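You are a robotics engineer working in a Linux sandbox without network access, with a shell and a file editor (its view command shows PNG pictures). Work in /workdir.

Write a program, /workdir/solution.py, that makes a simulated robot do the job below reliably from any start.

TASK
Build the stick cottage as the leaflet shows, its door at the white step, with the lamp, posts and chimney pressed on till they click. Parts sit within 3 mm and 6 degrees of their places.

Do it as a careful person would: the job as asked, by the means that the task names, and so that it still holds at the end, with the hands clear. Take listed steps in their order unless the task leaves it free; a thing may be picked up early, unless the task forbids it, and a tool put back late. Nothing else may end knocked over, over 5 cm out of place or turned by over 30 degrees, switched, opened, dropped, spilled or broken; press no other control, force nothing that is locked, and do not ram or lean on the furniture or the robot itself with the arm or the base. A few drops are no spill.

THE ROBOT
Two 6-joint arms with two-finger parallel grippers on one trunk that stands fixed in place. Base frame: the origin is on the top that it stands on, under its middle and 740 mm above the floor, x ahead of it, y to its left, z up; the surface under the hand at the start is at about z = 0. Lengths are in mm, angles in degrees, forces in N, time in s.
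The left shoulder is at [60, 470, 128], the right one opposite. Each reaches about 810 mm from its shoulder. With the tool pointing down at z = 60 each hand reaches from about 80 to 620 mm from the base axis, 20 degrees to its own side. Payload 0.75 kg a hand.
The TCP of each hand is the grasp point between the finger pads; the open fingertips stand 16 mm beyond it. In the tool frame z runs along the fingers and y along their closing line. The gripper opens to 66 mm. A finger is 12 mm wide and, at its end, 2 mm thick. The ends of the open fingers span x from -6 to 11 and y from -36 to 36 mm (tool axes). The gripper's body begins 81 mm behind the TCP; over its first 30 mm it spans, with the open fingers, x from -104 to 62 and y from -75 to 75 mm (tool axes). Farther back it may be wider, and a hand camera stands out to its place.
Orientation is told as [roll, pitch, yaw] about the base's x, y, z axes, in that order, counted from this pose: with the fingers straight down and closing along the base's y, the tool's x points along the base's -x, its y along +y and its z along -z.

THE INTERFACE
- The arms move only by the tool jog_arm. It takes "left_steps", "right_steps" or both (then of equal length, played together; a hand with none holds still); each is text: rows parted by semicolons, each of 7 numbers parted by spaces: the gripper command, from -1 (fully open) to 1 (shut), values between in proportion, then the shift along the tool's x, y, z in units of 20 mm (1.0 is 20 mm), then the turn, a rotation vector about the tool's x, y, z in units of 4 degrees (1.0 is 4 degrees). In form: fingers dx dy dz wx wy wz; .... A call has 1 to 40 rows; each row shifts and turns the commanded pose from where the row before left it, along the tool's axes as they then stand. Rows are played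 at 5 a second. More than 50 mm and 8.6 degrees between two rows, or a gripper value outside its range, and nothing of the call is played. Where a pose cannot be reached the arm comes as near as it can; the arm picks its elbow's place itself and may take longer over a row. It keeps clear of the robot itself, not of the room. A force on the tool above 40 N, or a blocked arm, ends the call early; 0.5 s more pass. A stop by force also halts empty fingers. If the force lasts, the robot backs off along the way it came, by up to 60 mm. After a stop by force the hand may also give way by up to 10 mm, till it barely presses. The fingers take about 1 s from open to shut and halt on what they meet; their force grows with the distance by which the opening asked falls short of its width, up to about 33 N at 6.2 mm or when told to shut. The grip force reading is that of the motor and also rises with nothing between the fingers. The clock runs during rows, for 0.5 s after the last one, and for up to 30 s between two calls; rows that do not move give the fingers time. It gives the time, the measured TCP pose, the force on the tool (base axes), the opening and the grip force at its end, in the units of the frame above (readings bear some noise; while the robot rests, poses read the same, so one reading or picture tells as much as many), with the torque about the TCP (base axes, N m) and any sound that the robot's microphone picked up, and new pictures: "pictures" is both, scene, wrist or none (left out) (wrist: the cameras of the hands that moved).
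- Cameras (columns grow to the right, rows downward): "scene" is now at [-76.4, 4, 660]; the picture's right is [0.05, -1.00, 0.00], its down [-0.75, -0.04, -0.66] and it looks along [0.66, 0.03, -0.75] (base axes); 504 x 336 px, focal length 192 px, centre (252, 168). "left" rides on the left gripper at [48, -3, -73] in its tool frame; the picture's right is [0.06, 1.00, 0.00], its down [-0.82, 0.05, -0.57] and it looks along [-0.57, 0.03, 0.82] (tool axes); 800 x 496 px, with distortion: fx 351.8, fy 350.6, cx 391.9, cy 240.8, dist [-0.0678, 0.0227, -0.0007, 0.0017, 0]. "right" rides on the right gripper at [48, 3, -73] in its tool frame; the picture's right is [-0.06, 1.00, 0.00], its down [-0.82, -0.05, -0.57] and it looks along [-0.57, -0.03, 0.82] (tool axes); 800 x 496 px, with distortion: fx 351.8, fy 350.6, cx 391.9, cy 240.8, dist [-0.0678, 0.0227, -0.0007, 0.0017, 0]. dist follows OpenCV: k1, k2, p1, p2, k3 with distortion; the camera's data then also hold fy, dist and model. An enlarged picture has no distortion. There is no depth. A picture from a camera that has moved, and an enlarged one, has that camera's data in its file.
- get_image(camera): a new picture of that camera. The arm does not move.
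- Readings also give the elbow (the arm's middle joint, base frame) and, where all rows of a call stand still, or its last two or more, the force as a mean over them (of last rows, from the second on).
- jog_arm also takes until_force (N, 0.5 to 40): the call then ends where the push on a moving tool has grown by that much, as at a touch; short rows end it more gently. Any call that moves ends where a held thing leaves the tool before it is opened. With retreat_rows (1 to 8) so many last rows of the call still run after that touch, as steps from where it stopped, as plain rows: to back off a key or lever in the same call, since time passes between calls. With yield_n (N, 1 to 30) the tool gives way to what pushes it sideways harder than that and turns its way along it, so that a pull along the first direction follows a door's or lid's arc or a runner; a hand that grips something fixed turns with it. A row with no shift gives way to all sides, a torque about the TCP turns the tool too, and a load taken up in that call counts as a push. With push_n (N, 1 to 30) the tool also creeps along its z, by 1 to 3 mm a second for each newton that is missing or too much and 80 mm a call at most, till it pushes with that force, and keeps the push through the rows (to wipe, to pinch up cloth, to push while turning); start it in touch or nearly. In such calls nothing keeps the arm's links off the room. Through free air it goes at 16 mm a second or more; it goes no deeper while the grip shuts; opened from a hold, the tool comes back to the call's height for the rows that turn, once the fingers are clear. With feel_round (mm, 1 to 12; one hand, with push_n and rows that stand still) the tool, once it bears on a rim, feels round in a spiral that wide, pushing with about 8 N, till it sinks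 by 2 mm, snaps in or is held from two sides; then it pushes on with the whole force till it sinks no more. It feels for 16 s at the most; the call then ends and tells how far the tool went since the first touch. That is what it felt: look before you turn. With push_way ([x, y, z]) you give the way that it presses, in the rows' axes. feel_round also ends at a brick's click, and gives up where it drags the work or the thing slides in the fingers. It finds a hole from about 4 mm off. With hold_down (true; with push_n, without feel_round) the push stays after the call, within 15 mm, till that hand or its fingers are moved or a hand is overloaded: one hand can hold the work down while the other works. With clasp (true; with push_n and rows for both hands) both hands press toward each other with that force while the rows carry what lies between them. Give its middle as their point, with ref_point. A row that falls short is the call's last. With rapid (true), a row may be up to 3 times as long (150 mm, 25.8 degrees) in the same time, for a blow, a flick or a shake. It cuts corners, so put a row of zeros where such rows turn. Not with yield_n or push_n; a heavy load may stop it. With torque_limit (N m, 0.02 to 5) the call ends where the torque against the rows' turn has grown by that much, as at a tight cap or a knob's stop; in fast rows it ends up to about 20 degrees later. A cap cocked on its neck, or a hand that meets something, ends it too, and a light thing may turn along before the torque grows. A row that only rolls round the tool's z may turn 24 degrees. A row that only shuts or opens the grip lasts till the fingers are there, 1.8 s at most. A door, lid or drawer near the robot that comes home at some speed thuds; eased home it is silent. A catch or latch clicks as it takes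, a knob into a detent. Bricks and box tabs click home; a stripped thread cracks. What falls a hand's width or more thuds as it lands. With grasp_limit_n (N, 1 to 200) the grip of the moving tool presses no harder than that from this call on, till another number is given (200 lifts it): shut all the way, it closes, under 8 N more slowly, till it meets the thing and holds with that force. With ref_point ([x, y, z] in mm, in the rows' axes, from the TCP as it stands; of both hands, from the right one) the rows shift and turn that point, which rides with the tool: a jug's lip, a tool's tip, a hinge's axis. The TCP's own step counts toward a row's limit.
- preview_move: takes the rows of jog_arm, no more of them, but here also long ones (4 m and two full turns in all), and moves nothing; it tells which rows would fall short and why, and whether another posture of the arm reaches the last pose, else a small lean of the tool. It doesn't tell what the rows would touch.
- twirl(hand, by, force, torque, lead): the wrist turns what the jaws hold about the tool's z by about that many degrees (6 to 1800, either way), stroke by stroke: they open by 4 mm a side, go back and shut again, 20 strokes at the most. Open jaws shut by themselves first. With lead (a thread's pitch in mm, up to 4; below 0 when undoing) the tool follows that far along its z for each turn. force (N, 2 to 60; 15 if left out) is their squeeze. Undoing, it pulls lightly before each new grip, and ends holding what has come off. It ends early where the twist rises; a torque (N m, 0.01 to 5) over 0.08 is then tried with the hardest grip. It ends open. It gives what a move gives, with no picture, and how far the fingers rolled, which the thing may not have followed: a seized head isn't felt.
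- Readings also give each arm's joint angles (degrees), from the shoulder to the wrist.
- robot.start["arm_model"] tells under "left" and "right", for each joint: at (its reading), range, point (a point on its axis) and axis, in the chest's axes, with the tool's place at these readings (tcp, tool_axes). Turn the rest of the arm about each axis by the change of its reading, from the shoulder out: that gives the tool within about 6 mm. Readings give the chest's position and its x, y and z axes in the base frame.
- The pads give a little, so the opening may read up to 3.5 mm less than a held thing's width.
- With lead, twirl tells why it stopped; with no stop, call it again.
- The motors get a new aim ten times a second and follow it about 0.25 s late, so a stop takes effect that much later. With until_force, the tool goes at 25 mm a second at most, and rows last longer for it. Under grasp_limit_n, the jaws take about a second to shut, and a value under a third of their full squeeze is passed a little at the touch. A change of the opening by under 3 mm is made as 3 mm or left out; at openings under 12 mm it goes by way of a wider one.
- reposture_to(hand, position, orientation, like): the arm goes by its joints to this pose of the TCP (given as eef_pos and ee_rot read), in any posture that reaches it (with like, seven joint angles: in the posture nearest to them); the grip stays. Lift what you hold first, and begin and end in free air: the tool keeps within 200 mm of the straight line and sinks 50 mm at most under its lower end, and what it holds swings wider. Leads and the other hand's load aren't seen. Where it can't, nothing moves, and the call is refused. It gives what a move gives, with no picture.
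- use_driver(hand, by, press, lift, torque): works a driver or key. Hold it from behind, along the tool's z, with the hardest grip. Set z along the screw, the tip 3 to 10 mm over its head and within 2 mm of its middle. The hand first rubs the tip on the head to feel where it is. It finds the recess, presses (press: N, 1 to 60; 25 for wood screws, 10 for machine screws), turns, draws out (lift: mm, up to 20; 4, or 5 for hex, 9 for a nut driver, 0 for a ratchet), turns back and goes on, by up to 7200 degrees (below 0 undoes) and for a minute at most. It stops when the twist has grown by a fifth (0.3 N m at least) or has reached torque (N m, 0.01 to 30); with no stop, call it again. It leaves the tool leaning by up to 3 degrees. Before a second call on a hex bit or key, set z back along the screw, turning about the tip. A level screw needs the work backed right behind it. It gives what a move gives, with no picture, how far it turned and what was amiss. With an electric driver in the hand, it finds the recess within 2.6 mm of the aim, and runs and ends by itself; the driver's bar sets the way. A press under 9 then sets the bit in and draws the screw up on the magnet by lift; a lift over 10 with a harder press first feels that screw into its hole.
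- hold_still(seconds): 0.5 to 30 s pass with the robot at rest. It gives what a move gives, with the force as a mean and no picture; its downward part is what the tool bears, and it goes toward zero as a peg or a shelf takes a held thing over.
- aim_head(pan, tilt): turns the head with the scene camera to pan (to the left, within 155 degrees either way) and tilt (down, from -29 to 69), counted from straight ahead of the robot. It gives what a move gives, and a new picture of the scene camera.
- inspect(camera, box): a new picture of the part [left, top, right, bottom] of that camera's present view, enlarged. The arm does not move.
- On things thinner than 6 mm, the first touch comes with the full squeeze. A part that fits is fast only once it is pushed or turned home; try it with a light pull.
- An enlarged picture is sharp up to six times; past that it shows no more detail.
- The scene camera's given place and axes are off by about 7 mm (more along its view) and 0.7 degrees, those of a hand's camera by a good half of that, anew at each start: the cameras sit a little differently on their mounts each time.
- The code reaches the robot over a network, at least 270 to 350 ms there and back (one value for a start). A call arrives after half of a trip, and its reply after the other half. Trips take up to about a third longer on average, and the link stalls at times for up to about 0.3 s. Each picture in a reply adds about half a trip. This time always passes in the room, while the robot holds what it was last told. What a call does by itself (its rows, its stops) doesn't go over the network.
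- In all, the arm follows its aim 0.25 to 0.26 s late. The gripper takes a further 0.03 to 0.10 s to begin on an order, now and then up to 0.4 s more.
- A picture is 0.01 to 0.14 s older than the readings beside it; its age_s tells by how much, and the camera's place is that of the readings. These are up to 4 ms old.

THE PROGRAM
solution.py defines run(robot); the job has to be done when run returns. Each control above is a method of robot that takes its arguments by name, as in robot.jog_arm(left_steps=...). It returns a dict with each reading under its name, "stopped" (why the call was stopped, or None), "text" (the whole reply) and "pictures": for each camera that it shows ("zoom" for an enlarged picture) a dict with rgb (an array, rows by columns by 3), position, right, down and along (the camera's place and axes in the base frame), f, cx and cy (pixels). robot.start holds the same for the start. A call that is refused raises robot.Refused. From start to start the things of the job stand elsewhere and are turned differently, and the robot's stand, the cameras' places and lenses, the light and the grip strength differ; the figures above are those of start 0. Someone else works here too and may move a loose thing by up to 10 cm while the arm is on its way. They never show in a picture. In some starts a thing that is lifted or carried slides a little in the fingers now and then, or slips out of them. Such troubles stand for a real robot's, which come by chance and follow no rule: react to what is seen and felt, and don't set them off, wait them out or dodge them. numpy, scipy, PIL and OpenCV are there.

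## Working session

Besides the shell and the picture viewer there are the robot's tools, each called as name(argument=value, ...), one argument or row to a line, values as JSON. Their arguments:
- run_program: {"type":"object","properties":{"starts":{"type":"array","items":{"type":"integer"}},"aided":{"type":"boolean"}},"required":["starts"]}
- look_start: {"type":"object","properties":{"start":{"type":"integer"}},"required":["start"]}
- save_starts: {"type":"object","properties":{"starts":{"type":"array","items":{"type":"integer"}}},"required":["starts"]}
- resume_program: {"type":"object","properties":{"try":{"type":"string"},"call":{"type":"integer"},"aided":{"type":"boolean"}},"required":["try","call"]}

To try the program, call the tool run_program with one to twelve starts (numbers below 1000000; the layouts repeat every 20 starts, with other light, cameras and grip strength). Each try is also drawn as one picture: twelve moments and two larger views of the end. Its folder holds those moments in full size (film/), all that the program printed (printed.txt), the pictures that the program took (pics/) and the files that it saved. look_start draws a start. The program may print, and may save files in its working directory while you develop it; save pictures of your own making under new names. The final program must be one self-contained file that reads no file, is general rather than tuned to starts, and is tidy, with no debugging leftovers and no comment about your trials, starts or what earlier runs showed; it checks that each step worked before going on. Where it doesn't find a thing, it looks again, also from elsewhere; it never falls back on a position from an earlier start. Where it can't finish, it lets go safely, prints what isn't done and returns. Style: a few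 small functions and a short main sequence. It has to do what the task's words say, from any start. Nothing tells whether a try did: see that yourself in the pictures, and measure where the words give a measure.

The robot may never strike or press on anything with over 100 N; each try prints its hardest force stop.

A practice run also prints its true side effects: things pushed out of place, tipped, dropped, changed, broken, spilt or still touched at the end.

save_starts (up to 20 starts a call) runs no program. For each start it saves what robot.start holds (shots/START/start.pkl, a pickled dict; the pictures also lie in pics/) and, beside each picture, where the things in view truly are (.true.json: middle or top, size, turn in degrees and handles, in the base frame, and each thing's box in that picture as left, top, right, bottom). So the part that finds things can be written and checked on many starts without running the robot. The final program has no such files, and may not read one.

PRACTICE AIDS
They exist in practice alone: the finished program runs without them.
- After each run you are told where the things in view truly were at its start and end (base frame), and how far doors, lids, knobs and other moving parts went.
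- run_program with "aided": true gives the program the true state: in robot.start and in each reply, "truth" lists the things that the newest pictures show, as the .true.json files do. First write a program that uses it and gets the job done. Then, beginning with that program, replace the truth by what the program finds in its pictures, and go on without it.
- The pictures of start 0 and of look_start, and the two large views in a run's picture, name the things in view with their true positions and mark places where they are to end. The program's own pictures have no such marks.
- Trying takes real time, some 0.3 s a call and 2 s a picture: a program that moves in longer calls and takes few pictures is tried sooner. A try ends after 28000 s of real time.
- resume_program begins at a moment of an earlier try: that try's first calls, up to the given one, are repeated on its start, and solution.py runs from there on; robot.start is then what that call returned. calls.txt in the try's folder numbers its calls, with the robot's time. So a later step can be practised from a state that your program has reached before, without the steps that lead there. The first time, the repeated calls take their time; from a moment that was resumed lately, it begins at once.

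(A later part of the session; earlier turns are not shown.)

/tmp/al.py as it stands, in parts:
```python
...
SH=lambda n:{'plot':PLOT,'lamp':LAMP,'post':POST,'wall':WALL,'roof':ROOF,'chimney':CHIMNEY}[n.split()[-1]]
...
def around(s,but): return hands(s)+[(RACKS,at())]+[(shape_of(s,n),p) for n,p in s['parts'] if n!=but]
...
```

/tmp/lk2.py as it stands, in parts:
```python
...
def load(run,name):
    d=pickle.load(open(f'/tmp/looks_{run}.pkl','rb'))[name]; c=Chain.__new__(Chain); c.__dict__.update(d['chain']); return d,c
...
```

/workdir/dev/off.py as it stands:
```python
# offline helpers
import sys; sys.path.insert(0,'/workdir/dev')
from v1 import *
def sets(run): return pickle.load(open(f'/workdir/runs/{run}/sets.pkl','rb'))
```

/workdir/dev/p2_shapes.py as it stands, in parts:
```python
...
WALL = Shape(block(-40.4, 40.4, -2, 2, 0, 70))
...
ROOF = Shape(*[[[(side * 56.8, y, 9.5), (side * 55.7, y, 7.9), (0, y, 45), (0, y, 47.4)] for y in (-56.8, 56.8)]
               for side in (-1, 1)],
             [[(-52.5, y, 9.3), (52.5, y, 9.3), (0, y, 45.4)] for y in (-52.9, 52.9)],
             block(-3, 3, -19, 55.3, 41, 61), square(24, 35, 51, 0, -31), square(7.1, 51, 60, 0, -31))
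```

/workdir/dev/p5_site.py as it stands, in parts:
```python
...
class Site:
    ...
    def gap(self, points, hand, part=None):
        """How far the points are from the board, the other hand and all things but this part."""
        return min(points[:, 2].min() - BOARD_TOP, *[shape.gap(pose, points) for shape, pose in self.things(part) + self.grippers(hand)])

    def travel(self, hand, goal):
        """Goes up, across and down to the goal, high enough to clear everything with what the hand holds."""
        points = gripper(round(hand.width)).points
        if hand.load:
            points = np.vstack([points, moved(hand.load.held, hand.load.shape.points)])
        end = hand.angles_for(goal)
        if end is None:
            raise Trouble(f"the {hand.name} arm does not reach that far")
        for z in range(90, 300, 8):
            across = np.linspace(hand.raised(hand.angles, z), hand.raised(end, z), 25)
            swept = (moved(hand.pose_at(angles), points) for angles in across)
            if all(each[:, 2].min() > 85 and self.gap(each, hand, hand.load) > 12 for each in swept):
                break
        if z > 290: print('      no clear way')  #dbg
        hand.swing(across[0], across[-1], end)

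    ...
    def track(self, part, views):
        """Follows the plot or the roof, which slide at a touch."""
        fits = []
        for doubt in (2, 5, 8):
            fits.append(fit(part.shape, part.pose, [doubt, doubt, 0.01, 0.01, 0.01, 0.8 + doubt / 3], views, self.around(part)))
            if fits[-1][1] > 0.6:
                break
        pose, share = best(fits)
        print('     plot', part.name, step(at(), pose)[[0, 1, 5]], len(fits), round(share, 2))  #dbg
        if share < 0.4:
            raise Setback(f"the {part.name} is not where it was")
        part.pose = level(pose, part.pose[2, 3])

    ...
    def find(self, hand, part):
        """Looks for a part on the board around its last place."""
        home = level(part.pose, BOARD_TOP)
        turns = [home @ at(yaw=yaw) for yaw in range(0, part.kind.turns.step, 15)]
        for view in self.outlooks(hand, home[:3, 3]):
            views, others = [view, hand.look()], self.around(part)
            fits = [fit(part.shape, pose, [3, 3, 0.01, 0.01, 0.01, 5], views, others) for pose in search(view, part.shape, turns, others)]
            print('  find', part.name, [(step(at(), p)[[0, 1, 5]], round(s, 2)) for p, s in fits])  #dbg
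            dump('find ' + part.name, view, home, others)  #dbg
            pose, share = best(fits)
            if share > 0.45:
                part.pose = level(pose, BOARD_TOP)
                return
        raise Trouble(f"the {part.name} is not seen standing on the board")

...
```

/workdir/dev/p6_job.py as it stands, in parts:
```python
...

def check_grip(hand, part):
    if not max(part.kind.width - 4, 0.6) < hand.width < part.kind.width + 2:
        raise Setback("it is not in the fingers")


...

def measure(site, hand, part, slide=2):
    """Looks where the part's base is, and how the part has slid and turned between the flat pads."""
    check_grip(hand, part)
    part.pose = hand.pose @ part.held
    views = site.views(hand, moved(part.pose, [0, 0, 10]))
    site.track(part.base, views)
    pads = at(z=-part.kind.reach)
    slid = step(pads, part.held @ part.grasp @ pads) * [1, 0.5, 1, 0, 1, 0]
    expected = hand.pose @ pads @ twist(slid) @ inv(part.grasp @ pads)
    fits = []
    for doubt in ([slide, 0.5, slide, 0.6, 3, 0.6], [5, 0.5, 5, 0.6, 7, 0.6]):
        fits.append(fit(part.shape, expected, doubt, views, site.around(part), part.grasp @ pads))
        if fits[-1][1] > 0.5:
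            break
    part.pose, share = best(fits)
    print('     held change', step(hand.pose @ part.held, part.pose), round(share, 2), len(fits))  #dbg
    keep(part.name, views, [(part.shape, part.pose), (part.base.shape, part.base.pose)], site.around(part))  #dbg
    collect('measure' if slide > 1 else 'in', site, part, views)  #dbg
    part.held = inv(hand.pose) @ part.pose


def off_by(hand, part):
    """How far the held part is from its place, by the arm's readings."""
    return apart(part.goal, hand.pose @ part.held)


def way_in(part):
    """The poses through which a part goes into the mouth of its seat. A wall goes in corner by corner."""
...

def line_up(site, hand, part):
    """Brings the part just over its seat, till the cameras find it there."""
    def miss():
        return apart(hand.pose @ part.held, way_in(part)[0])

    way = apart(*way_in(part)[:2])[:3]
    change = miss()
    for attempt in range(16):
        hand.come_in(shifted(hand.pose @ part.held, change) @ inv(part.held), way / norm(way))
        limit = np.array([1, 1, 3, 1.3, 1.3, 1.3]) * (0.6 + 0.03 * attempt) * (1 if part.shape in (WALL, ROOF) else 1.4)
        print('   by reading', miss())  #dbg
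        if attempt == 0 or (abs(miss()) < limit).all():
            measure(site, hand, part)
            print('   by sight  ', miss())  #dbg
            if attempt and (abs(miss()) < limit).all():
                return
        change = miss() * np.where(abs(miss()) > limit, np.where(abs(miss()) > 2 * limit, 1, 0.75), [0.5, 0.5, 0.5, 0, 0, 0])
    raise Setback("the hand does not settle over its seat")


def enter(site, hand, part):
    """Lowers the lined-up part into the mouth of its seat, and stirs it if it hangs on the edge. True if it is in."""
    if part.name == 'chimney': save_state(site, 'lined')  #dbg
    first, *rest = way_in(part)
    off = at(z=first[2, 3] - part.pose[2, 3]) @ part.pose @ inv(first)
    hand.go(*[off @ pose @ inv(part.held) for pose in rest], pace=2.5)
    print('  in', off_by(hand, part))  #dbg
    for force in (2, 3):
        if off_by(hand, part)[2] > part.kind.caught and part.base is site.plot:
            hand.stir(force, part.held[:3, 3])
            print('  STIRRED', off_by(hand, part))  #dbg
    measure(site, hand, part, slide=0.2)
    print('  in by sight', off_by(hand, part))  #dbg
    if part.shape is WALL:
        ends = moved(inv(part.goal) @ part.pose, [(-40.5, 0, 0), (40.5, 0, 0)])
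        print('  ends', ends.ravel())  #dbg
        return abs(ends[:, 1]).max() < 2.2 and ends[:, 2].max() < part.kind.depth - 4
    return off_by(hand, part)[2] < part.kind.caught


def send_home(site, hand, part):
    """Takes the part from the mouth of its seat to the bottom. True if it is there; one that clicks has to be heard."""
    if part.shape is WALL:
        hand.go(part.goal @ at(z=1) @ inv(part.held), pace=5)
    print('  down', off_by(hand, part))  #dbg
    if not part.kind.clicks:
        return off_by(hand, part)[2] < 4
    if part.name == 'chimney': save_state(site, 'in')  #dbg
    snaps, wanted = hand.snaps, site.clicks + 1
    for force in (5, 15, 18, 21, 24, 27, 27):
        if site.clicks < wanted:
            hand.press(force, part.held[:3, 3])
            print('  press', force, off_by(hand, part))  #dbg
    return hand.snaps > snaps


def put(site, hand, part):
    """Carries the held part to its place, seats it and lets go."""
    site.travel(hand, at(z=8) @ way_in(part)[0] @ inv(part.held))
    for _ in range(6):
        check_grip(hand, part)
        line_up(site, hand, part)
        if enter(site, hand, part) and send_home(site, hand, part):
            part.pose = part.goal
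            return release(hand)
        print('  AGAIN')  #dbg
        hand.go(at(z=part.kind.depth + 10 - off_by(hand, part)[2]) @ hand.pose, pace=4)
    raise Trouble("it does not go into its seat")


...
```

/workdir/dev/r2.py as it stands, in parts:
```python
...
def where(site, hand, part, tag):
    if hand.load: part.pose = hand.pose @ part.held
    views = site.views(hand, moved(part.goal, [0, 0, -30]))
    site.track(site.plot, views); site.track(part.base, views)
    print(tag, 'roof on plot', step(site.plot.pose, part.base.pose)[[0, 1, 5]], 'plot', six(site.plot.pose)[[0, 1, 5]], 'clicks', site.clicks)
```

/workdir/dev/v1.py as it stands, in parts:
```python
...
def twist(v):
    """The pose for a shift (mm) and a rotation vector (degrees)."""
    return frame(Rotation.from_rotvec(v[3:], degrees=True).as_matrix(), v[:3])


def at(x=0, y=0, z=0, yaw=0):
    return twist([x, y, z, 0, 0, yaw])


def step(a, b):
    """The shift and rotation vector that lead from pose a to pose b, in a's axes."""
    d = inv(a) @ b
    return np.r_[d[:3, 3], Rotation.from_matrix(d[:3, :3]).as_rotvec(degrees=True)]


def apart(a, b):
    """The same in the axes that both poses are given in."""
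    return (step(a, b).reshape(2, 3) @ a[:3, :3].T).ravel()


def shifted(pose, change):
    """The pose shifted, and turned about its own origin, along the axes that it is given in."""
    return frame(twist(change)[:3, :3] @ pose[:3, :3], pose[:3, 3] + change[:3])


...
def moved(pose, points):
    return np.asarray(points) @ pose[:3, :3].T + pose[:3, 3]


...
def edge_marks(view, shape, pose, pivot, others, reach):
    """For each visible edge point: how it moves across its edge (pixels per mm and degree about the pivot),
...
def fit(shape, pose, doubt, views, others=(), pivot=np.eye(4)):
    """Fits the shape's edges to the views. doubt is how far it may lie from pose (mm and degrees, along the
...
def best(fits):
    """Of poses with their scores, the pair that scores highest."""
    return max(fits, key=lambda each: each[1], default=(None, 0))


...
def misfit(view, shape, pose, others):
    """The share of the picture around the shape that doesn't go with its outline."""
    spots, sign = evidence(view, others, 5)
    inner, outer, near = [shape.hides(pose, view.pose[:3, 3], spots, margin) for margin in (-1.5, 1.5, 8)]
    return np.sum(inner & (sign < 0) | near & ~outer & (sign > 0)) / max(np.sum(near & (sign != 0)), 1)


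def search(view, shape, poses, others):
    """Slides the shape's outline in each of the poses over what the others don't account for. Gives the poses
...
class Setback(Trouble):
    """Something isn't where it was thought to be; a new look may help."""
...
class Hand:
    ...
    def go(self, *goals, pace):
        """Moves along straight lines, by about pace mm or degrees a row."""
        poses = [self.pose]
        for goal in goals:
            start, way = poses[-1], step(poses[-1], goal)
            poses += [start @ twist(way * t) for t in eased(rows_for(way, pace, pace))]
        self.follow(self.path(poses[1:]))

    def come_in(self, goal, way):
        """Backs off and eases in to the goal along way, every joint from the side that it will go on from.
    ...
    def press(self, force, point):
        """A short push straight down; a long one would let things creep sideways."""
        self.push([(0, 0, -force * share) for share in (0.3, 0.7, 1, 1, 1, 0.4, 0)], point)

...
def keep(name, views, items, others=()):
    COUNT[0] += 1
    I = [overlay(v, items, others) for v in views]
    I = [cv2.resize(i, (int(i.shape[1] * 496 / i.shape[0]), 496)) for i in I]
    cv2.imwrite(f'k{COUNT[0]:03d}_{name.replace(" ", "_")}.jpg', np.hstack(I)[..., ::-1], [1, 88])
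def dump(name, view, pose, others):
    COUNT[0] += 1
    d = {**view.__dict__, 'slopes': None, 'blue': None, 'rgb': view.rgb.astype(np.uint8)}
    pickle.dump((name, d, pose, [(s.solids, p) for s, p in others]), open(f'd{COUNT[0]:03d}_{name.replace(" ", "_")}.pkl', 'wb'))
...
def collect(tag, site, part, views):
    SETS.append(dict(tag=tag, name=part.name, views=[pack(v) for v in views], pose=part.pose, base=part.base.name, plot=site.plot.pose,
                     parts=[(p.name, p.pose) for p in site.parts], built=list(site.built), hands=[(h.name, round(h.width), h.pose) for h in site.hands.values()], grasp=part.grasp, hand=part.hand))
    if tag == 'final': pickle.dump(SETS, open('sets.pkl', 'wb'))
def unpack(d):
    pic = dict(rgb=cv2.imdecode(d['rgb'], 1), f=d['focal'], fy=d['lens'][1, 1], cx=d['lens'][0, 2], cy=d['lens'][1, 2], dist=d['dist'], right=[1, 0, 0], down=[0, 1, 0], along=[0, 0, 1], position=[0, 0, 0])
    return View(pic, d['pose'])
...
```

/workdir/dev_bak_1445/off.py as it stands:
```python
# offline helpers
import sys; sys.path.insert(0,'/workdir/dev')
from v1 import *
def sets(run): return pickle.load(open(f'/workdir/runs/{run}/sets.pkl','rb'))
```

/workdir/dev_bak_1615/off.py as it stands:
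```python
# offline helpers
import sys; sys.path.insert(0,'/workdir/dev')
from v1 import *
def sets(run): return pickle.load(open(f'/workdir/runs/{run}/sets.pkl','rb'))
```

```bash
cd /workdir; cat > /tmp/sl.py <<'E'
exec(open('/tmp/al.py').read().split('for run in')[0])
from collections import defaultdict
import time
D=defaultdict(list); T=defaultdict(list)
rng=np.random.default_rng(0)
for run in sys.argv[1:]:
  last=None
  for s in sets(run):
    if s['tag']!='measure' or s['name']==last: continue
    last=s['name']
    V=[unpack(v) for v in s['views']]; O=around(s,s['name']); k=s['name'].split()[-1]; sh=SH(k)
    piv=s['grasp']@at(z=-5 if k in('lamp','roof') else -8)
    ref=fit(sh,s['pose'],[1,.5,1,.6,1,.6],V,O,piv)[0]
    for size in(0,3,6,10):
        d=rng.normal(size=6)*[1,0,1,0,0,0]; d*=size/norm(d); d[4]=rng.normal()*size*0.7
        e=ref@piv@twist(d)@inv(piv)
        t=time.time(); a=fit(sh,e,[2,.5,2,.6,3,.6],V,O,piv); b=fit(sh,e,[5,.5,5,.6,7,.6],V,O,piv); t1=time.time()
        c=[fit(sh,e@piv@at(x,0,z)@inv(piv),[3,.5,3,.6,6,.6],V,O,piv) for x,z in((-6,-6),(-6,6),(6,-6),(6,6))]; t2=time.time()
        T[k].append((t1-t,t2-t1))
        R=dict(old=a if a[1]>.5 else best([a,b]),both=best([a,b]),many=best([a]+c),all=best([a,b]+c))
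        for n,(p,x) in R.items():
            m=step(ref,p); D[k,size,n].append(max(norm(m[:3]),norm(m[3:5])))
for k in T:
  print(k,np.mean(T[k],0))
  for size in(0,3,6,10): print('  ',size,*[f'{n}: {np.sum(np.array(D[k,size,n])>1.2)}/{len(D[k,size,n])} max {max(D[k,size,n]):.1f}   ' for n in R])
E
(./py /tmp/sl.py 040_start7 040_start8 040_start9 > /tmp/a.txt &  ./py /tmp/sl.py 040_start10 036_start1 036_start2 036_start6 > /tmp/b.txt; wait); cat /tmp/a.txt /tmp/b.txt
```

```text
lamp [0.13 0.26]
   0 old: 0/3 max 0.1    both: 0/3 max 0.1    many: 0/3 max 0.1    all: 0/3 max 0.1   
   3 old: 0/3 max 0.1    both: 0/3 max 0.1    many: 0/3 max 0.1    all: 0/3 max 0.1   
   6 old: 0/3 max 0.1    both: 0/3 max 0.1    many: 0/3 max 0.1    all: 0/3 max 0.1   
   10 old: 2/3 max 16.5    both: 2/3 max 16.5    many: 0/3 max 0.1    all: 0/3 max 0.1   
post [0.35 0.7 ]
   0 old: 0/12 max 0.0    both: 0/12 max 0.1    many: 0/12 max 0.4    all: 0/12 max 0.4   
   3 old: 0/12 max 0.5    both: 0/12 max 0.5    many: 1/12 max 1.3    all: 1/12 max 1.3   
   6 old: 8/12 max 9.0    both: 1/12 max 9.0    many: 1/12 max 2.0    all: 0/12 max 0.5   
   10 old: 10/12 max 9.7    both: 9/12 max 9.5    many: 2/12 max 8.6    all: 2/12 max 8.6   
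wall [0.19 0.4 ]
   0 old: 0/12 max 0.0    both: 0/12 max 0.0    many: 0/12 max 0.0    all: 0/12 max 0.0   
   3 old: 0/12 max 0.1    both: 0/12 max 0.1    many: 0/12 max 0.1    all: 0/12 max 0.1   
   6 old: 0/12 max 0.0    both: 0/12 max 0.0    many: 0/12 max 0.0    all: 0/12 max 0.0   
   10 old: 5/12 max 11.0    both: 1/12 max 10.0    many: 0/12 max 0.2    all: 0/12 max 0.2   
roof [0.47 0.96]
   0 old: 0/3 max 0.0    both: 0/3 max 0.0    many: 0/3 max 0.0    all: 0/3 max 0.0   
   3 old: 0/3 max 0.0    both: 0/3 max 0.0    many: 0/3 max 0.0    all: 0/3 max 0.0   
   6 old: 0/3 max 0.0    both: 0/3 max 0.0    many: 0/3 max 0.0    all: 0/3 max 0.0   
   10 old: 3/3 max 11.2    both: 1/3 max 1.7    many: 0/3 max 0.0    all: 0/3 max 0.0   
chimney [0.19 0.37]
   0 old: 0/3 max 0.0    both: 0/3 max 0.0    many: 0/3 max 0.0    all: 0/3 max 0.0   
   3 old: 0/3 max 0.0    both: 0/3 max 0.0    many: 0/3 max 0.0    all: 0/3 max 0.0   
   6 old: 1/3 max 4.3    both: 0/3 max 0.0    many: 0/3 max 0.0    all: 0/3 max 0.0   
   10 old: 3/3 max 12.5    both: 2/3 max 5.8    many: 0/3 max 0.0    all: 0/3 max 0.0   
lamp [0.14 0.27]
   0 old: 0/4 max 0.2    both: 0/4 max 0.2    many: 0/4 max 0.2    all: 0/4 max 0.2   
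   3 old: 0/4 max 0.1    both: 0/4 max 0.1    many: 0/4 max 0.1    all: 0/4 max 0.1   
   6 old: 0/4 max 0.1    both: 0/4 max 0.1    many: 0/4 max 0.1    all: 0/4 max 0.1   
   10 old: 2/4 max 13.6    both: 2/4 max 13.6    many: 0/4 max 0.1    all: 0/4 max 0.1   
post [0.35 0.71]
   0 old: 0/16 max 0.7    both: 1/16 max 2.4    many: 1/16 max 2.6    all: 1/16 max 2.4   
   3 old: 1/16 max 1.7    both: 1/16 max 1.7    many: 1/16 max 2.8    all: 1/16 max 2.8   
   6 old: 8/16 max 8.2    both: 5/16 max 7.3    many: 2/16 max 3.4    all: 2/16 max 2.5   
   10 old: 13/16 max 11.0    both: 13/16 max 11.9    many: 2/16 max 9.0    all: 2/16 max 9.0   
wall [0.2 0.4]
   0 old: 0/16 max 0.1    both: 1/16 max 10.3    many: 1/16 max 10.3    all: 1/16 max 10.3   
   3 old: 0/16 max 0.2    both: 1/16 max 10.1    many: 1/16 max 10.2    all: 1/16 max 10.1   
   6 old: 0/16 max 0.7    both: 0/16 max 0.7    many: 1/16 max 8.8    all: 1/16 max 8.8   
   10 old: 11/16 max 10.2    both: 3/16 max 10.1    many: 1/16 max 9.3    all: 1/16 max 9.3   
roof [0.49 0.98]
   0 old: 0/4 max 0.0    both: 0/4 max 0.0    many: 0/4 max 0.0    all: 0/4 max 0.0   
   3 old: 0/4 max 0.0    both: 0/4 max 0.0    many: 0/4 max 0.0    all: 0/4 max 0.0   
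   6 old: 1/4 max 2.2    both: 1/4 max 2.2    many: 1/4 max 1.8    all: 1/4 max 1.8   
   10 old: 1/4 max 8.1    both: 1/4 max 8.1    many: 1/4 max 1.8    all: 1/4 max 1.8   
chimney [0.19 0.37]
   0 old: 0/4 max 0.1    both: 0/4 max 0.1    many: 0/4 max 0.1    all: 0/4 max 0.1   
   3 old: 1/4 max 1.2    both: 0/4 max 0.1    many: 1/4 max 2.5    all: 0/4 max 0.1   
   6 old: 2/4 max 3.5    both: 1/4 max 2.7    many: 0/4 max 0.1    all: 0/4 max 0.1   
   10 old: 4/4 max 8.2    both: 4/4 max 8.2    many: 2/4 max 5.6    all: 2/4 max 5.6   
```

```bash
cd /workdir; python3 - <<'E'
import re,glob
for f in sorted(glob.glob('runs/*/printed.txt')):
    part=''
    for l in open(f):
        if l.startswith('====='): part=l[6:].split('lean')[0]+l.split('lean')[1].split()[0]; n=0
        if 'held change' in l:
            v=[float(x) for x in re.findall(r'-?\d+\.\d*',l)]
            try: n+=1
            except: n=0
            if max(map(abs,v[:6]))>2.5: print(f[5:-12],part,n,l.strip())
E
```

```text
017_start5 roof 0 2 held change [ 0.9   0.51  2.87  1.06 -1.2   0.36] 0.51 [-0.03 -0.21  0.51] [0.21 0.51 0.14] [-0.49  0.61 -1.05]
021_start15 plain wall 0 4 held change [-7.91  0.52  0.33  0.53  7.86 -0.5 ] 0.87 [0.44 0.04 0.73] [ 0.63 -0.17  0.03] [0.07 0.33 0.39]
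021_start15 right window wall 0 1 held change [ 3.05 -0.05 -1.05 -0.03 -2.36 -0.2 ] 0.84 [-0.25  0.06  0.12] [ 0.03 -0.83 -0.12] [-0.13 -0.34 -0.03]
021_start15 door wall 0 2 held change [-3.1   0.51  1.31  0.41  3.02 -0.1 ] 0.76 [0.2  0.07 0.29] [ 0.22 -0.18 -0.05] [-0.  0.  0.]
021_start15 door wall 0 3 held change [ 2.77 -0.18 -1.15 -0.15 -2.56 -0.02] 0.79 [-0.04  0.04  0.26] [-0.02 -0.21 -0.01] [0. 0. 0.]
021_start15 roof 0 1 held change [ 1.42  4.95 -2.9   2.36 -1.31  2.18] 0.18 [ 0.98  1.4  -1.69] [ 0.5   0.02 -1.31] [0.22 0.24 0.03]
021_start15 roof 0 2 held change [-1.88 -3.32  4.43  0.84  1.21  2.24] 0.22 [-0.12 -0.02  1.13] [-0.07 -1.27 -0.49] [ 0.57  0.09 -0.06]
021_start15 roof 0 3 held change [-1.45 -4.96  2.27 -4.33  1.17  1.39] 0.25 [ 0.01 -0.   -0.05] [-0.53  0.66 -0.13] [ 1.18 -0.09  1.49]
021_start3 lamp 0 1 held change [ 1.24 -1.52 -0.26 -0.92 -3.28  0.21] 0.63 [ 0.  0. -0.] [-0.13 -0.49 -0.36] [ 0.03 -0.17  0.05]
022_start15 back right post 10 17 held change [ 0.09 -2.53  1.04 -2.47 -0.04  0.01] 0.6 [ 0.05 -0.39 -0.21] [ 0.11  0.99 -0.47] [-1.    0.5  -0.51]
024_start3 back right post 45 1 held change [ 0.29  5.1   0.2   3.18 -0.17 -0.02] 0.66
024_start3 back right post 45 2 held change [-0.53  3.88 -0.73  3.55  0.44 -1.29] 0.7
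025_start15 back left post 0 1 held change [-0.56 -1.07 -0.46 -0.66  0.68 -3.5 ] 0.73
025_start15 back left post 0 2 held change [-0.24  0.26  0.68 -0.02 -0.38  2.8 ] 0.82
025_start3 front right post 30 1 held change [-0.49  4.91  0.55  3.26  0.46 -0.24] 0.63
025_start3 front right post 30 2 held change [-0.11  4.22 -0.04  3.91  0.08 -0.33] 0.65
025_start3 front left post 0 3 held change [ 0.48  0.46  1.12  0.03  0.35 -3.82] 0.76
025_start3 front left post 0 5 held change [ 0.41  0.36  1.47  0.09  0.26 -2.66] 0.69
025_start3 front left post 0 10 held change [ 0.43  0.58  0.96  0.14  0.3  -4.05] 0.7
025_start3 front left post 0 11 held change [-0.45 -0.55 -1.04 -0.23 -0.15  2.84] 0.76
025_start3 roof 0 2 held change [ 0.14  2.79 -0.2   1.29 -0.01  0.08] 0.52
025_start4 lamp 20 1 held change [-0.77 -1.01  1.31 -4.01  2.49 -0.01] 0.44
025_start4 back right post 5 3 held change [-2.48  0.09 -0.12  0.07  2.61  0.54] 0.64
025_start4 back left post 0 3 held change [ 1.22 -0.34  0.45  0.03 -0.78 -3.45] 0.76
025_start4 back left post 0 7 held change [ 0.79 -0.39 -0.45 -0.   -0.03 -3.62] 0.76
025_start4 back left post 0 10 held change [ 0.38 -0.32 -0.59 -0.    0.14 -2.98] 0.75
025_start4 back left post 0 13 held change [ 0.89 -0.44 -0.34 -0.07 -0.26 -3.51] 0.75
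028_start4 lamp 20 1 held change [-1.1  -1.16  1.68 -4.24  3.2  -0.13] 0.46
036_start1 right window wall 15 1 held change [ 2.72 -0.2  -2.47 -0.09 -2.34  0.07] 0.83 1
036_start2 plain wall 5 2 held change [ 0.03 -0.45 -8.81 -0.69 -0.   -0.04] 0.71 1
036_start2 left window wall 0 1 held change [ 0.68 -0.04 -2.84 -0.14 -0.72  0.59] 0.85 1
036_start2 left window wall 0 3 held change [-2.08 -0.07  0.17 -0.07  2.66 -0.06] 0.89 1
036_start6 right window wall 0 1 held change [ 3.3  -0.64 -0.5  -0.51 -2.76  0.03] 0.89 1
040_start10 front right post 10 1 held change [-1.41 -2.18  1.33 -3.46  1.36 -0.66] 0.59 1
040_start11 back right post 25 4 held change [ 3.74 -0.33  0.23 -0.07 -0.92  1.17] 0.28 2
040_start11 back right post 25 5 held change [-0.49 -0.08  4.89 -0.03  0.25 -0.15] 0.37 2
040_start11 back right post 25 6 held change [-2.14  0.02  5.2  -0.09  2.45  0.49] 0.36 2
040_start11 back right post 25 7 held change [-1.88  0.24 -5.39  0.2   2.51  0.22] 0.41 2
040_start11 back right post 25 8 held change [-0.29 -0.33 -3.49 -0.19  0.08 -0.55] 0.36 2
040_start11 back right post 25 9 held change [-0.4   0.12 -4.4   0.06  0.38  0.42] 0.34 2
040_start11 back right post 25 10 held change [-0.19  0.26 -2.55  0.23  0.26 -0.08] 0.32 2
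040_start11 back right post 25 11 held change [-0.06 -0.16 -4.87 -0.14  0.09 -0.02] 0.32 2
040_start11 back right post 25 13 held change [ 1.52  0.16  4.87  0.23 -1.48 -0.46] 0.34 2
040_start11 back right post 25 14 held change [ 0.39  0.22 -4.18  0.13 -0.29  0.44] 0.32 2
040_start11 back right post 25 15 held change [ 0.43 -0.37  5.17 -0.26 -0.32 -0.84] 0.34 2
040_start11 back right post 25 16 held change [-0.35 -0.18 -4.91 -0.18  0.38  0.46] 0.31 2
040_start11 back right post 25 17 held change [-0.25  0.79 -7.35  0.62 -0.36  0.23] 0.36 2
040_start11 back right post 25 18 held change [ 2.76  0.27  2.6   0.26 -2.05 -0.55] 0.29 2
040_start11 back right post 25 20 held change [ 2.43 -0.02  2.77 -0.08 -2.09  0.21] 0.28 2
040_start11 back right post 25 21 held change [ 4.4  -0.2  -0.81 -0.18 -3.63 -0.05] 0.25 2
040_start11 back right post 25 22 held change [-6.53  0.63  3.42  0.6   5.84 -0.3 ] 0.28 2
040_start11 back right post 25 23 held change [ 2.34 -0.71 -3.   -0.61 -2.04  0.06] 0.31 2
040_start11 back right post 25 24 held change [-4.95  1.12 -3.86  0.94  3.61  0.26] 0.29 2
040_start11 back right post 25 25 held change [-3.24  0.11 -1.59  0.09  2.63  0.16] 0.29 2
040_start11 back right post 25 26 held change [ 0.92  0.03 -4.6   0.13 -0.77 -0.76] 0.26 2
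040_start11 back right post 25 27 held change [-2.82  0.63 -3.81  0.38  2.13  0.68] 0.25 2
040_start11 back right post 25 29 held change [ 0.73 -0.01  4.28 -0.01 -0.64 -0.23] 0.22 2
040_start11 back right post 25 32 held change [  6.48   0.26  11.06  -0.28 -10.59  -0.22] 0.16 2
040_start11 back right post 25 33 held change [  9.82   0.15   3.74  -0.02 -10.98  -0.62] 0.15 2
040_start8 back right post 15 1 held change [ 1.17 -1.38  3.88 -0.34 -0.65  2.16] 0.69 1
040_start8 plain wall 10 1 held change [ 1.02  0.86 -3.91  0.75 -1.05 -0.01] 0.86 1
040_start9 lamp 15 3 held change [-0.1  -0.18 -2.74 -0.27  0.49 -0.01] 0.66 1
```

```bash
cd /workdir; cat > /tmp/sl2.py <<'E'
exec(open('/tmp/al.py').read().split('for run in')[0])
from collections import defaultdict
def totals(sh,p,V,O):
    out=[]
    for v in V:
        _,off,st=edge_marks(v,sh,p,p,O,2); out.append((st*np.exp(-.5*(off/.7)**2)).sum(1))
    return out
rng=np.random.default_rng(0); OUT=[]
for run in sys.argv[2:]:
  last=None
  for s in sets(run):
    if s['tag']!='measure' or s['name']==last: continue
    last=s['name']
    V=[unpack(v) for v in s['views']]; O=around(s,s['name']); k=s['name'].split()[-1]; sh=SH(k)
    piv=s['grasp']@at(z=-5 if k in('lamp','roof') else -8)
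    ref=fit(sh,s['pose'],[1,.5,1,.6,1,.6],V,O,piv)[0]
    C=[]
    for dz in(0,-3,3,-6,6,-10,10):
      for pitch in(0,-5,5):
        p,x=fit(sh,ref@at(z=dz)@piv@twist([0,0,0,0,pitch,0])@inv(piv),[2,.5,2,.6,3,.6],V,O,piv)
        C.append((dz,pitch,step(ref,p),totals(sh,p,V,O)))
    OUT.append((run,s['name'],C))
pickle.dump(OUT,open(sys.argv[1],'wb'))
E
(./py /tmp/sl2.py /tmp/a.pkl 040_start7 040_start8 040_start9 028_start4 &  ./py /tmp/sl2.py /tmp/b.pkl 040_start10 036_start1 036_start2 036_start6; wait)
cat > /tmp/sl3.py <<'E'
import pickle,numpy as np
from numpy.linalg import norm
np.set_printoptions(precision=2,suppress=True,linewidth=200)
OUT=pickle.load(open('/tmp/a.pkl','rb'))+pickle.load(open('/tmp/b.pkl','rb'))
S=dict(share=lambda T:np.mean(np.hstack(T)>.12),soft=lambda T:np.mean(np.hstack(T)),log=lambda T:np.mean(np.log(1+np.hstack(T)/.08))/2.3)
from collections import defaultdict
M=defaultdict(list); B=defaultdict(list)
for run,name,C in OUT:
    k=name.split()[-1]; err=[max(norm(c[2][:3]),norm(c[2][3:5])) for c in C]
    for c,e in zip(C,err): B[k,abs(c[0]),abs(c[1])].append(e<1.2)
    for n,f in S.items():
        sc=[f(c[3]) for c in C]; bad=[(x,i) for i,(x,e) in enumerate(zip(sc,err)) if e>1.5]
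        if bad:
            m=(sc[0]-max(bad)[0])/sc[0]; M[k,n].append(m)
            if m<.02: print(run,name,n,round(sc[0],2),round(m,3),C[max(bad)[1]][2],[len(t) for t in C[0][3]])
for k in M: print(k,np.percentile(M[k],[0,10,50]))
for k in ('lamp','post','wall','roof','chimney'): print(k,[(dz,p,round(np.mean(B[k,dz,p]),2).item()) for dz in(0,3,6,10) for p in(0,5)])
E
python3 /tmp/sl3.py
```

```text
040_start9 front right post soft 0.46 0.004 [-0.04 -0.06 -8.95 -0.07  0.11  0.11] [231, 215, 172]
028_start4 front left post soft 0.41 0.002 [-0.12  0.1   7.55 -0.13  0.03  1.36] [231, 161, 202]
040_start10 front right post share 0.57 -0.0 [ 0.04 -0.25 -1.56 -0.21 -0.05 -0.05] [210, 304, 148]
040_start10 front right post soft 0.3 -0.007 [ 0.04 -0.22 -1.57 -0.17 -0.05 -0.05] [210, 304, 148]
040_start10 front right post log 0.51 0.006 [ 0.04 -0.25 -1.56 -0.21 -0.05 -0.05] [210, 304, 148]
040_start10 back left post soft 0.32 -0.063 [ 0.44 -0.13 -8.44  0.14  0.28 -2.07] [196, 130, 188]
040_start10 back left post log 0.59 -0.009 [ 0.44 -0.13 -8.44  0.14  0.28 -2.07] [196, 130, 188]
036_start1 chimney share 0.67 0.018 [-0.06 -0.05 -2.47  1.65  0.02  0.06] [111, 137, 46]
036_start2 front left post share 0.67 -0.076 [ 1.36 -0.03  2.16  0.03 -1.92 -0.6 ] [228, 186, 175]
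036_start2 front left post soft 0.35 -0.162 [ 1.39 -0.03  2.06  0.03 -1.9  -0.68] [228, 186, 175]
036_start2 front left post log 0.59 -0.109 [ 1.39 -0.03  2.06  0.03 -1.9  -0.68] [228, 186, 175]
036_start2 plain wall share 0.62 -0.206 [-0.07 -0.48 -9.41 -0.78  0.17 -0.09] [179, 137, 129]
036_start2 plain wall soft 0.32 -0.307 [ 0.04 -0.42 -8.72 -0.69  0.01 -0.11] [179, 137, 129]
036_start2 plain wall log 0.55 -0.221 [ 0.04 -0.42 -8.72 -0.69  0.01 -0.11] [179, 137, 129]
036_start6 back left post soft 0.41 0.006 [-0.05 -0.05 -9.61  0.12  0.18 -1.18] [229, 140, 201]
('lamp', 'share') [0.17 0.2  0.24]
('lamp', 'soft') [0.05 0.06 0.12]
('lamp', 'log') [0.14 0.14 0.18]
('post', 'share') [-0.08  0.03  0.07]
('post', 'soft') [-0.16  0.    0.07]
('post', 'log') [-0.11  0.03  0.07]
('wall', 'share') [-0.21  0.12  0.22]
('wall', 'soft') [-0.31  0.12  0.29]
('wall', 'log') [-0.22  0.13  0.25]
('roof', 'share') [0.05 0.25 0.47]
('roof', 'soft') [0.03 0.29 0.54]
('roof', 'log') [0.07 0.27 0.49]
('chimney', 'share') [0.02 0.06 0.18]
('chimney', 'soft') [0.1  0.11 0.22]
('chimney', 'log') [0.08 0.12 0.2 ]
lamp [(0, 0, 1.0), (0, 5, 1.0), (3, 0, 1.0), (3, 5, 1.0), (6, 0, 1.0), (6, 5, 0.97), (10, 0, 0.0), (10, 5, 0.0)]
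post [(0, 0, 1.0), (0, 5, 0.97), (3, 0, 0.92), (3, 5, 0.86), (6, 0, 0.41), (6, 5, 0.27), (10, 0, 0.0), (10, 5, 0.0)]
wall [(0, 0, 1.0), (0, 5, 0.98), (3, 0, 0.98), (3, 5, 0.98), (6, 0, 0.98), (6, 5, 0.96), (10, 0, 0.27), (10, 5, 0.16)]
roof [(0, 0, 1.0), (0, 5, 0.94), (3, 0, 1.0), (3, 5, 0.97), (6, 0, 0.94), (6, 5, 0.94), (10, 0, 0.38), (10, 5, 0.19)]
chimney [(0, 0, 1.0), (0, 5, 1.0), (3, 0, 0.93), (3, 5, 0.93), (6, 0, 0.43), (6, 5, 0.29), (10, 0, 0.0), (10, 5, 0.0)]
```

```bash
cd /workdir; python3 - <<'E'
p='dev/p6_job.py'; s=open(p).read()
old=s[s.index('def measure('):s.index('def off_by(')]
new='''def measure(site, hand, part, hanging=True):
    """Looks where the part's base is, and how the part has slid and turned between the flat pads."""
    check_grip(hand, part)
    part.pose = hand.pose @ part.held
    views = site.views(hand, moved(part.pose, [0, 0, 10]))
    site.track(part.base, views)
    pads = at(z=-part.kind.reach)
    slid = step(pads, part.held @ part.grasp @ pads) * [1, 0.5, 1, 0, 1, 0]
    expected = hand.pose @ pads @ twist(slid) @ inv(part.grasp @ pads)
    play, drops = (2, (0, 4, 8, 12, -4)) if hanging else (0.2, (0,))
    fits = [fit(part.shape, expected @ at(z=-drop), [play, 0.5, play, 0.6, 3, 0.6], views, site.around(part), part.grasp @ pads)
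            for drop in drops]
    part.pose, share = best((pose, share - norm(step(expected, pose)) / 300) for pose, share in fits)
    print('     held change', step(hand.pose @ part.held, part.pose), round(share, 2), len(fits))  #dbg
    keep(part.name, views, [(part.shape, part.pose), (part.base.shape, part.base.pose)], site.around(part))  #dbg
    collect('measure' if hanging else 'in', site, part, views)  #dbg
    if share < 0.35:
        raise Setback("it is not made out in the fingers")
    part.held = inv(hand.pose) @ part.pose


'''
s=s.replace(old,new)
s=s.replace('measure(site, hand, part, slide=0.2)','measure(site, hand, part, hanging=False)')
old=s[s.index('def line_up('):s.index('def enter(')]
new='''def line_up(site, hand, part):
    """Brings the part just over its seat, till the cameras find it there."""
    def miss():
        return apart(hand.pose @ part.held, way_in(part)[0])

    measure(site, hand, part)
    print('   by sight  ', miss())  #dbg
    way = apart(*way_in(part)[:2])[:3]
    change = miss()
    for attempt in range(16):
        hand.come_in(shifted(hand.pose @ part.held, change) @ inv(part.held), way / norm(way))
        limit = np.array([1, 1, 3, 1.3, 1.3, 1.3]) * (0.6 + 0.03 * attempt) * (1 if part.shape in (WALL, ROOF) else 1.4)
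        print('   by reading', miss())  #dbg
        if (abs(miss()) < limit).all():
            measure(site, hand, part)
            print('   by sight  ', miss())  #dbg
            if (abs(miss()) < limit).all():
                return
        change = miss() * np.where(abs(miss()) > limit, np.where(abs(miss()) > 2 * limit, 1, 0.75), [0.5, 0.5, 0.5, 0, 0, 0])
    raise Setback("the hand does not settle over its seat")


'''
s=s.replace(old,new)
s=s.replace('''        if site.clicks < wanted:
            hand.press(force''','''        if site.clicks < wanted and norm(off_by(hand, part)[:3]) < 12:
            hand.press(force''')
s=s.replace("site.travel(hand, at(z=8) @ way_in(part)[0] @ inv(part.held))","site.travel(hand, at(z=12) @ way_in(part)[0] @ inv(part.held))")
s=s.replace('''        check_grip(hand, part)
        line_up(site, hand, part)''','''        line_up(site, hand, part)''')
s=s.replace("hand.go(at(z=part.kind.depth + 10 - off_by(hand, part)[2]) @ hand.pose, pace=4)","hand.go(at(z=part.kind.depth + 14 - off_by(hand, part)[2]) @ hand.pose, pace=4)")
open(p,'w').write(s)
p='dev/p5_site.py'; s=open(p).read()
s=s.replace("self.gap(each, hand, hand.load) > 12 for","self.gap(each, hand, hand.load) > 15 for")
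s=s.replace('''            fits = [fit(part.shape, pose, [3, 3, 0.01, 0.01, 0.01, 5], views, others) for pose in search(view, part.shape, turns, others)]
''','''            fits = [fit(part.shape, pose, [3, 3, 0.01, 0.01, 0.01, 5], views, others)
                    for pose in (home, *search(view, part.shape, turns, others))]
''')
s=s.replace('''            pose, share = best(fits)
            if share > 0.45:''','''            pose, share = best(each for each in fits if misfit(view, part.shape, each[0], others) < 0.1)
            if share > 0.45:''')
s=s.replace("[(step(at(), p)[[0, 1, 5]], round(s, 2)) for p, s in fits]","[(step(at(), p)[[0, 1, 5]], round(float(s), 2), round(float(misfit(view, part.shape, p, others)), 2)) for p, s in fits]")
open(p,'w').write(s)
E
./mk; ./py -c "import v1"; ls runs/*/d*find* | head -20
```

```text
runs/040_start11/d005_find_back_right_post.pkl
```

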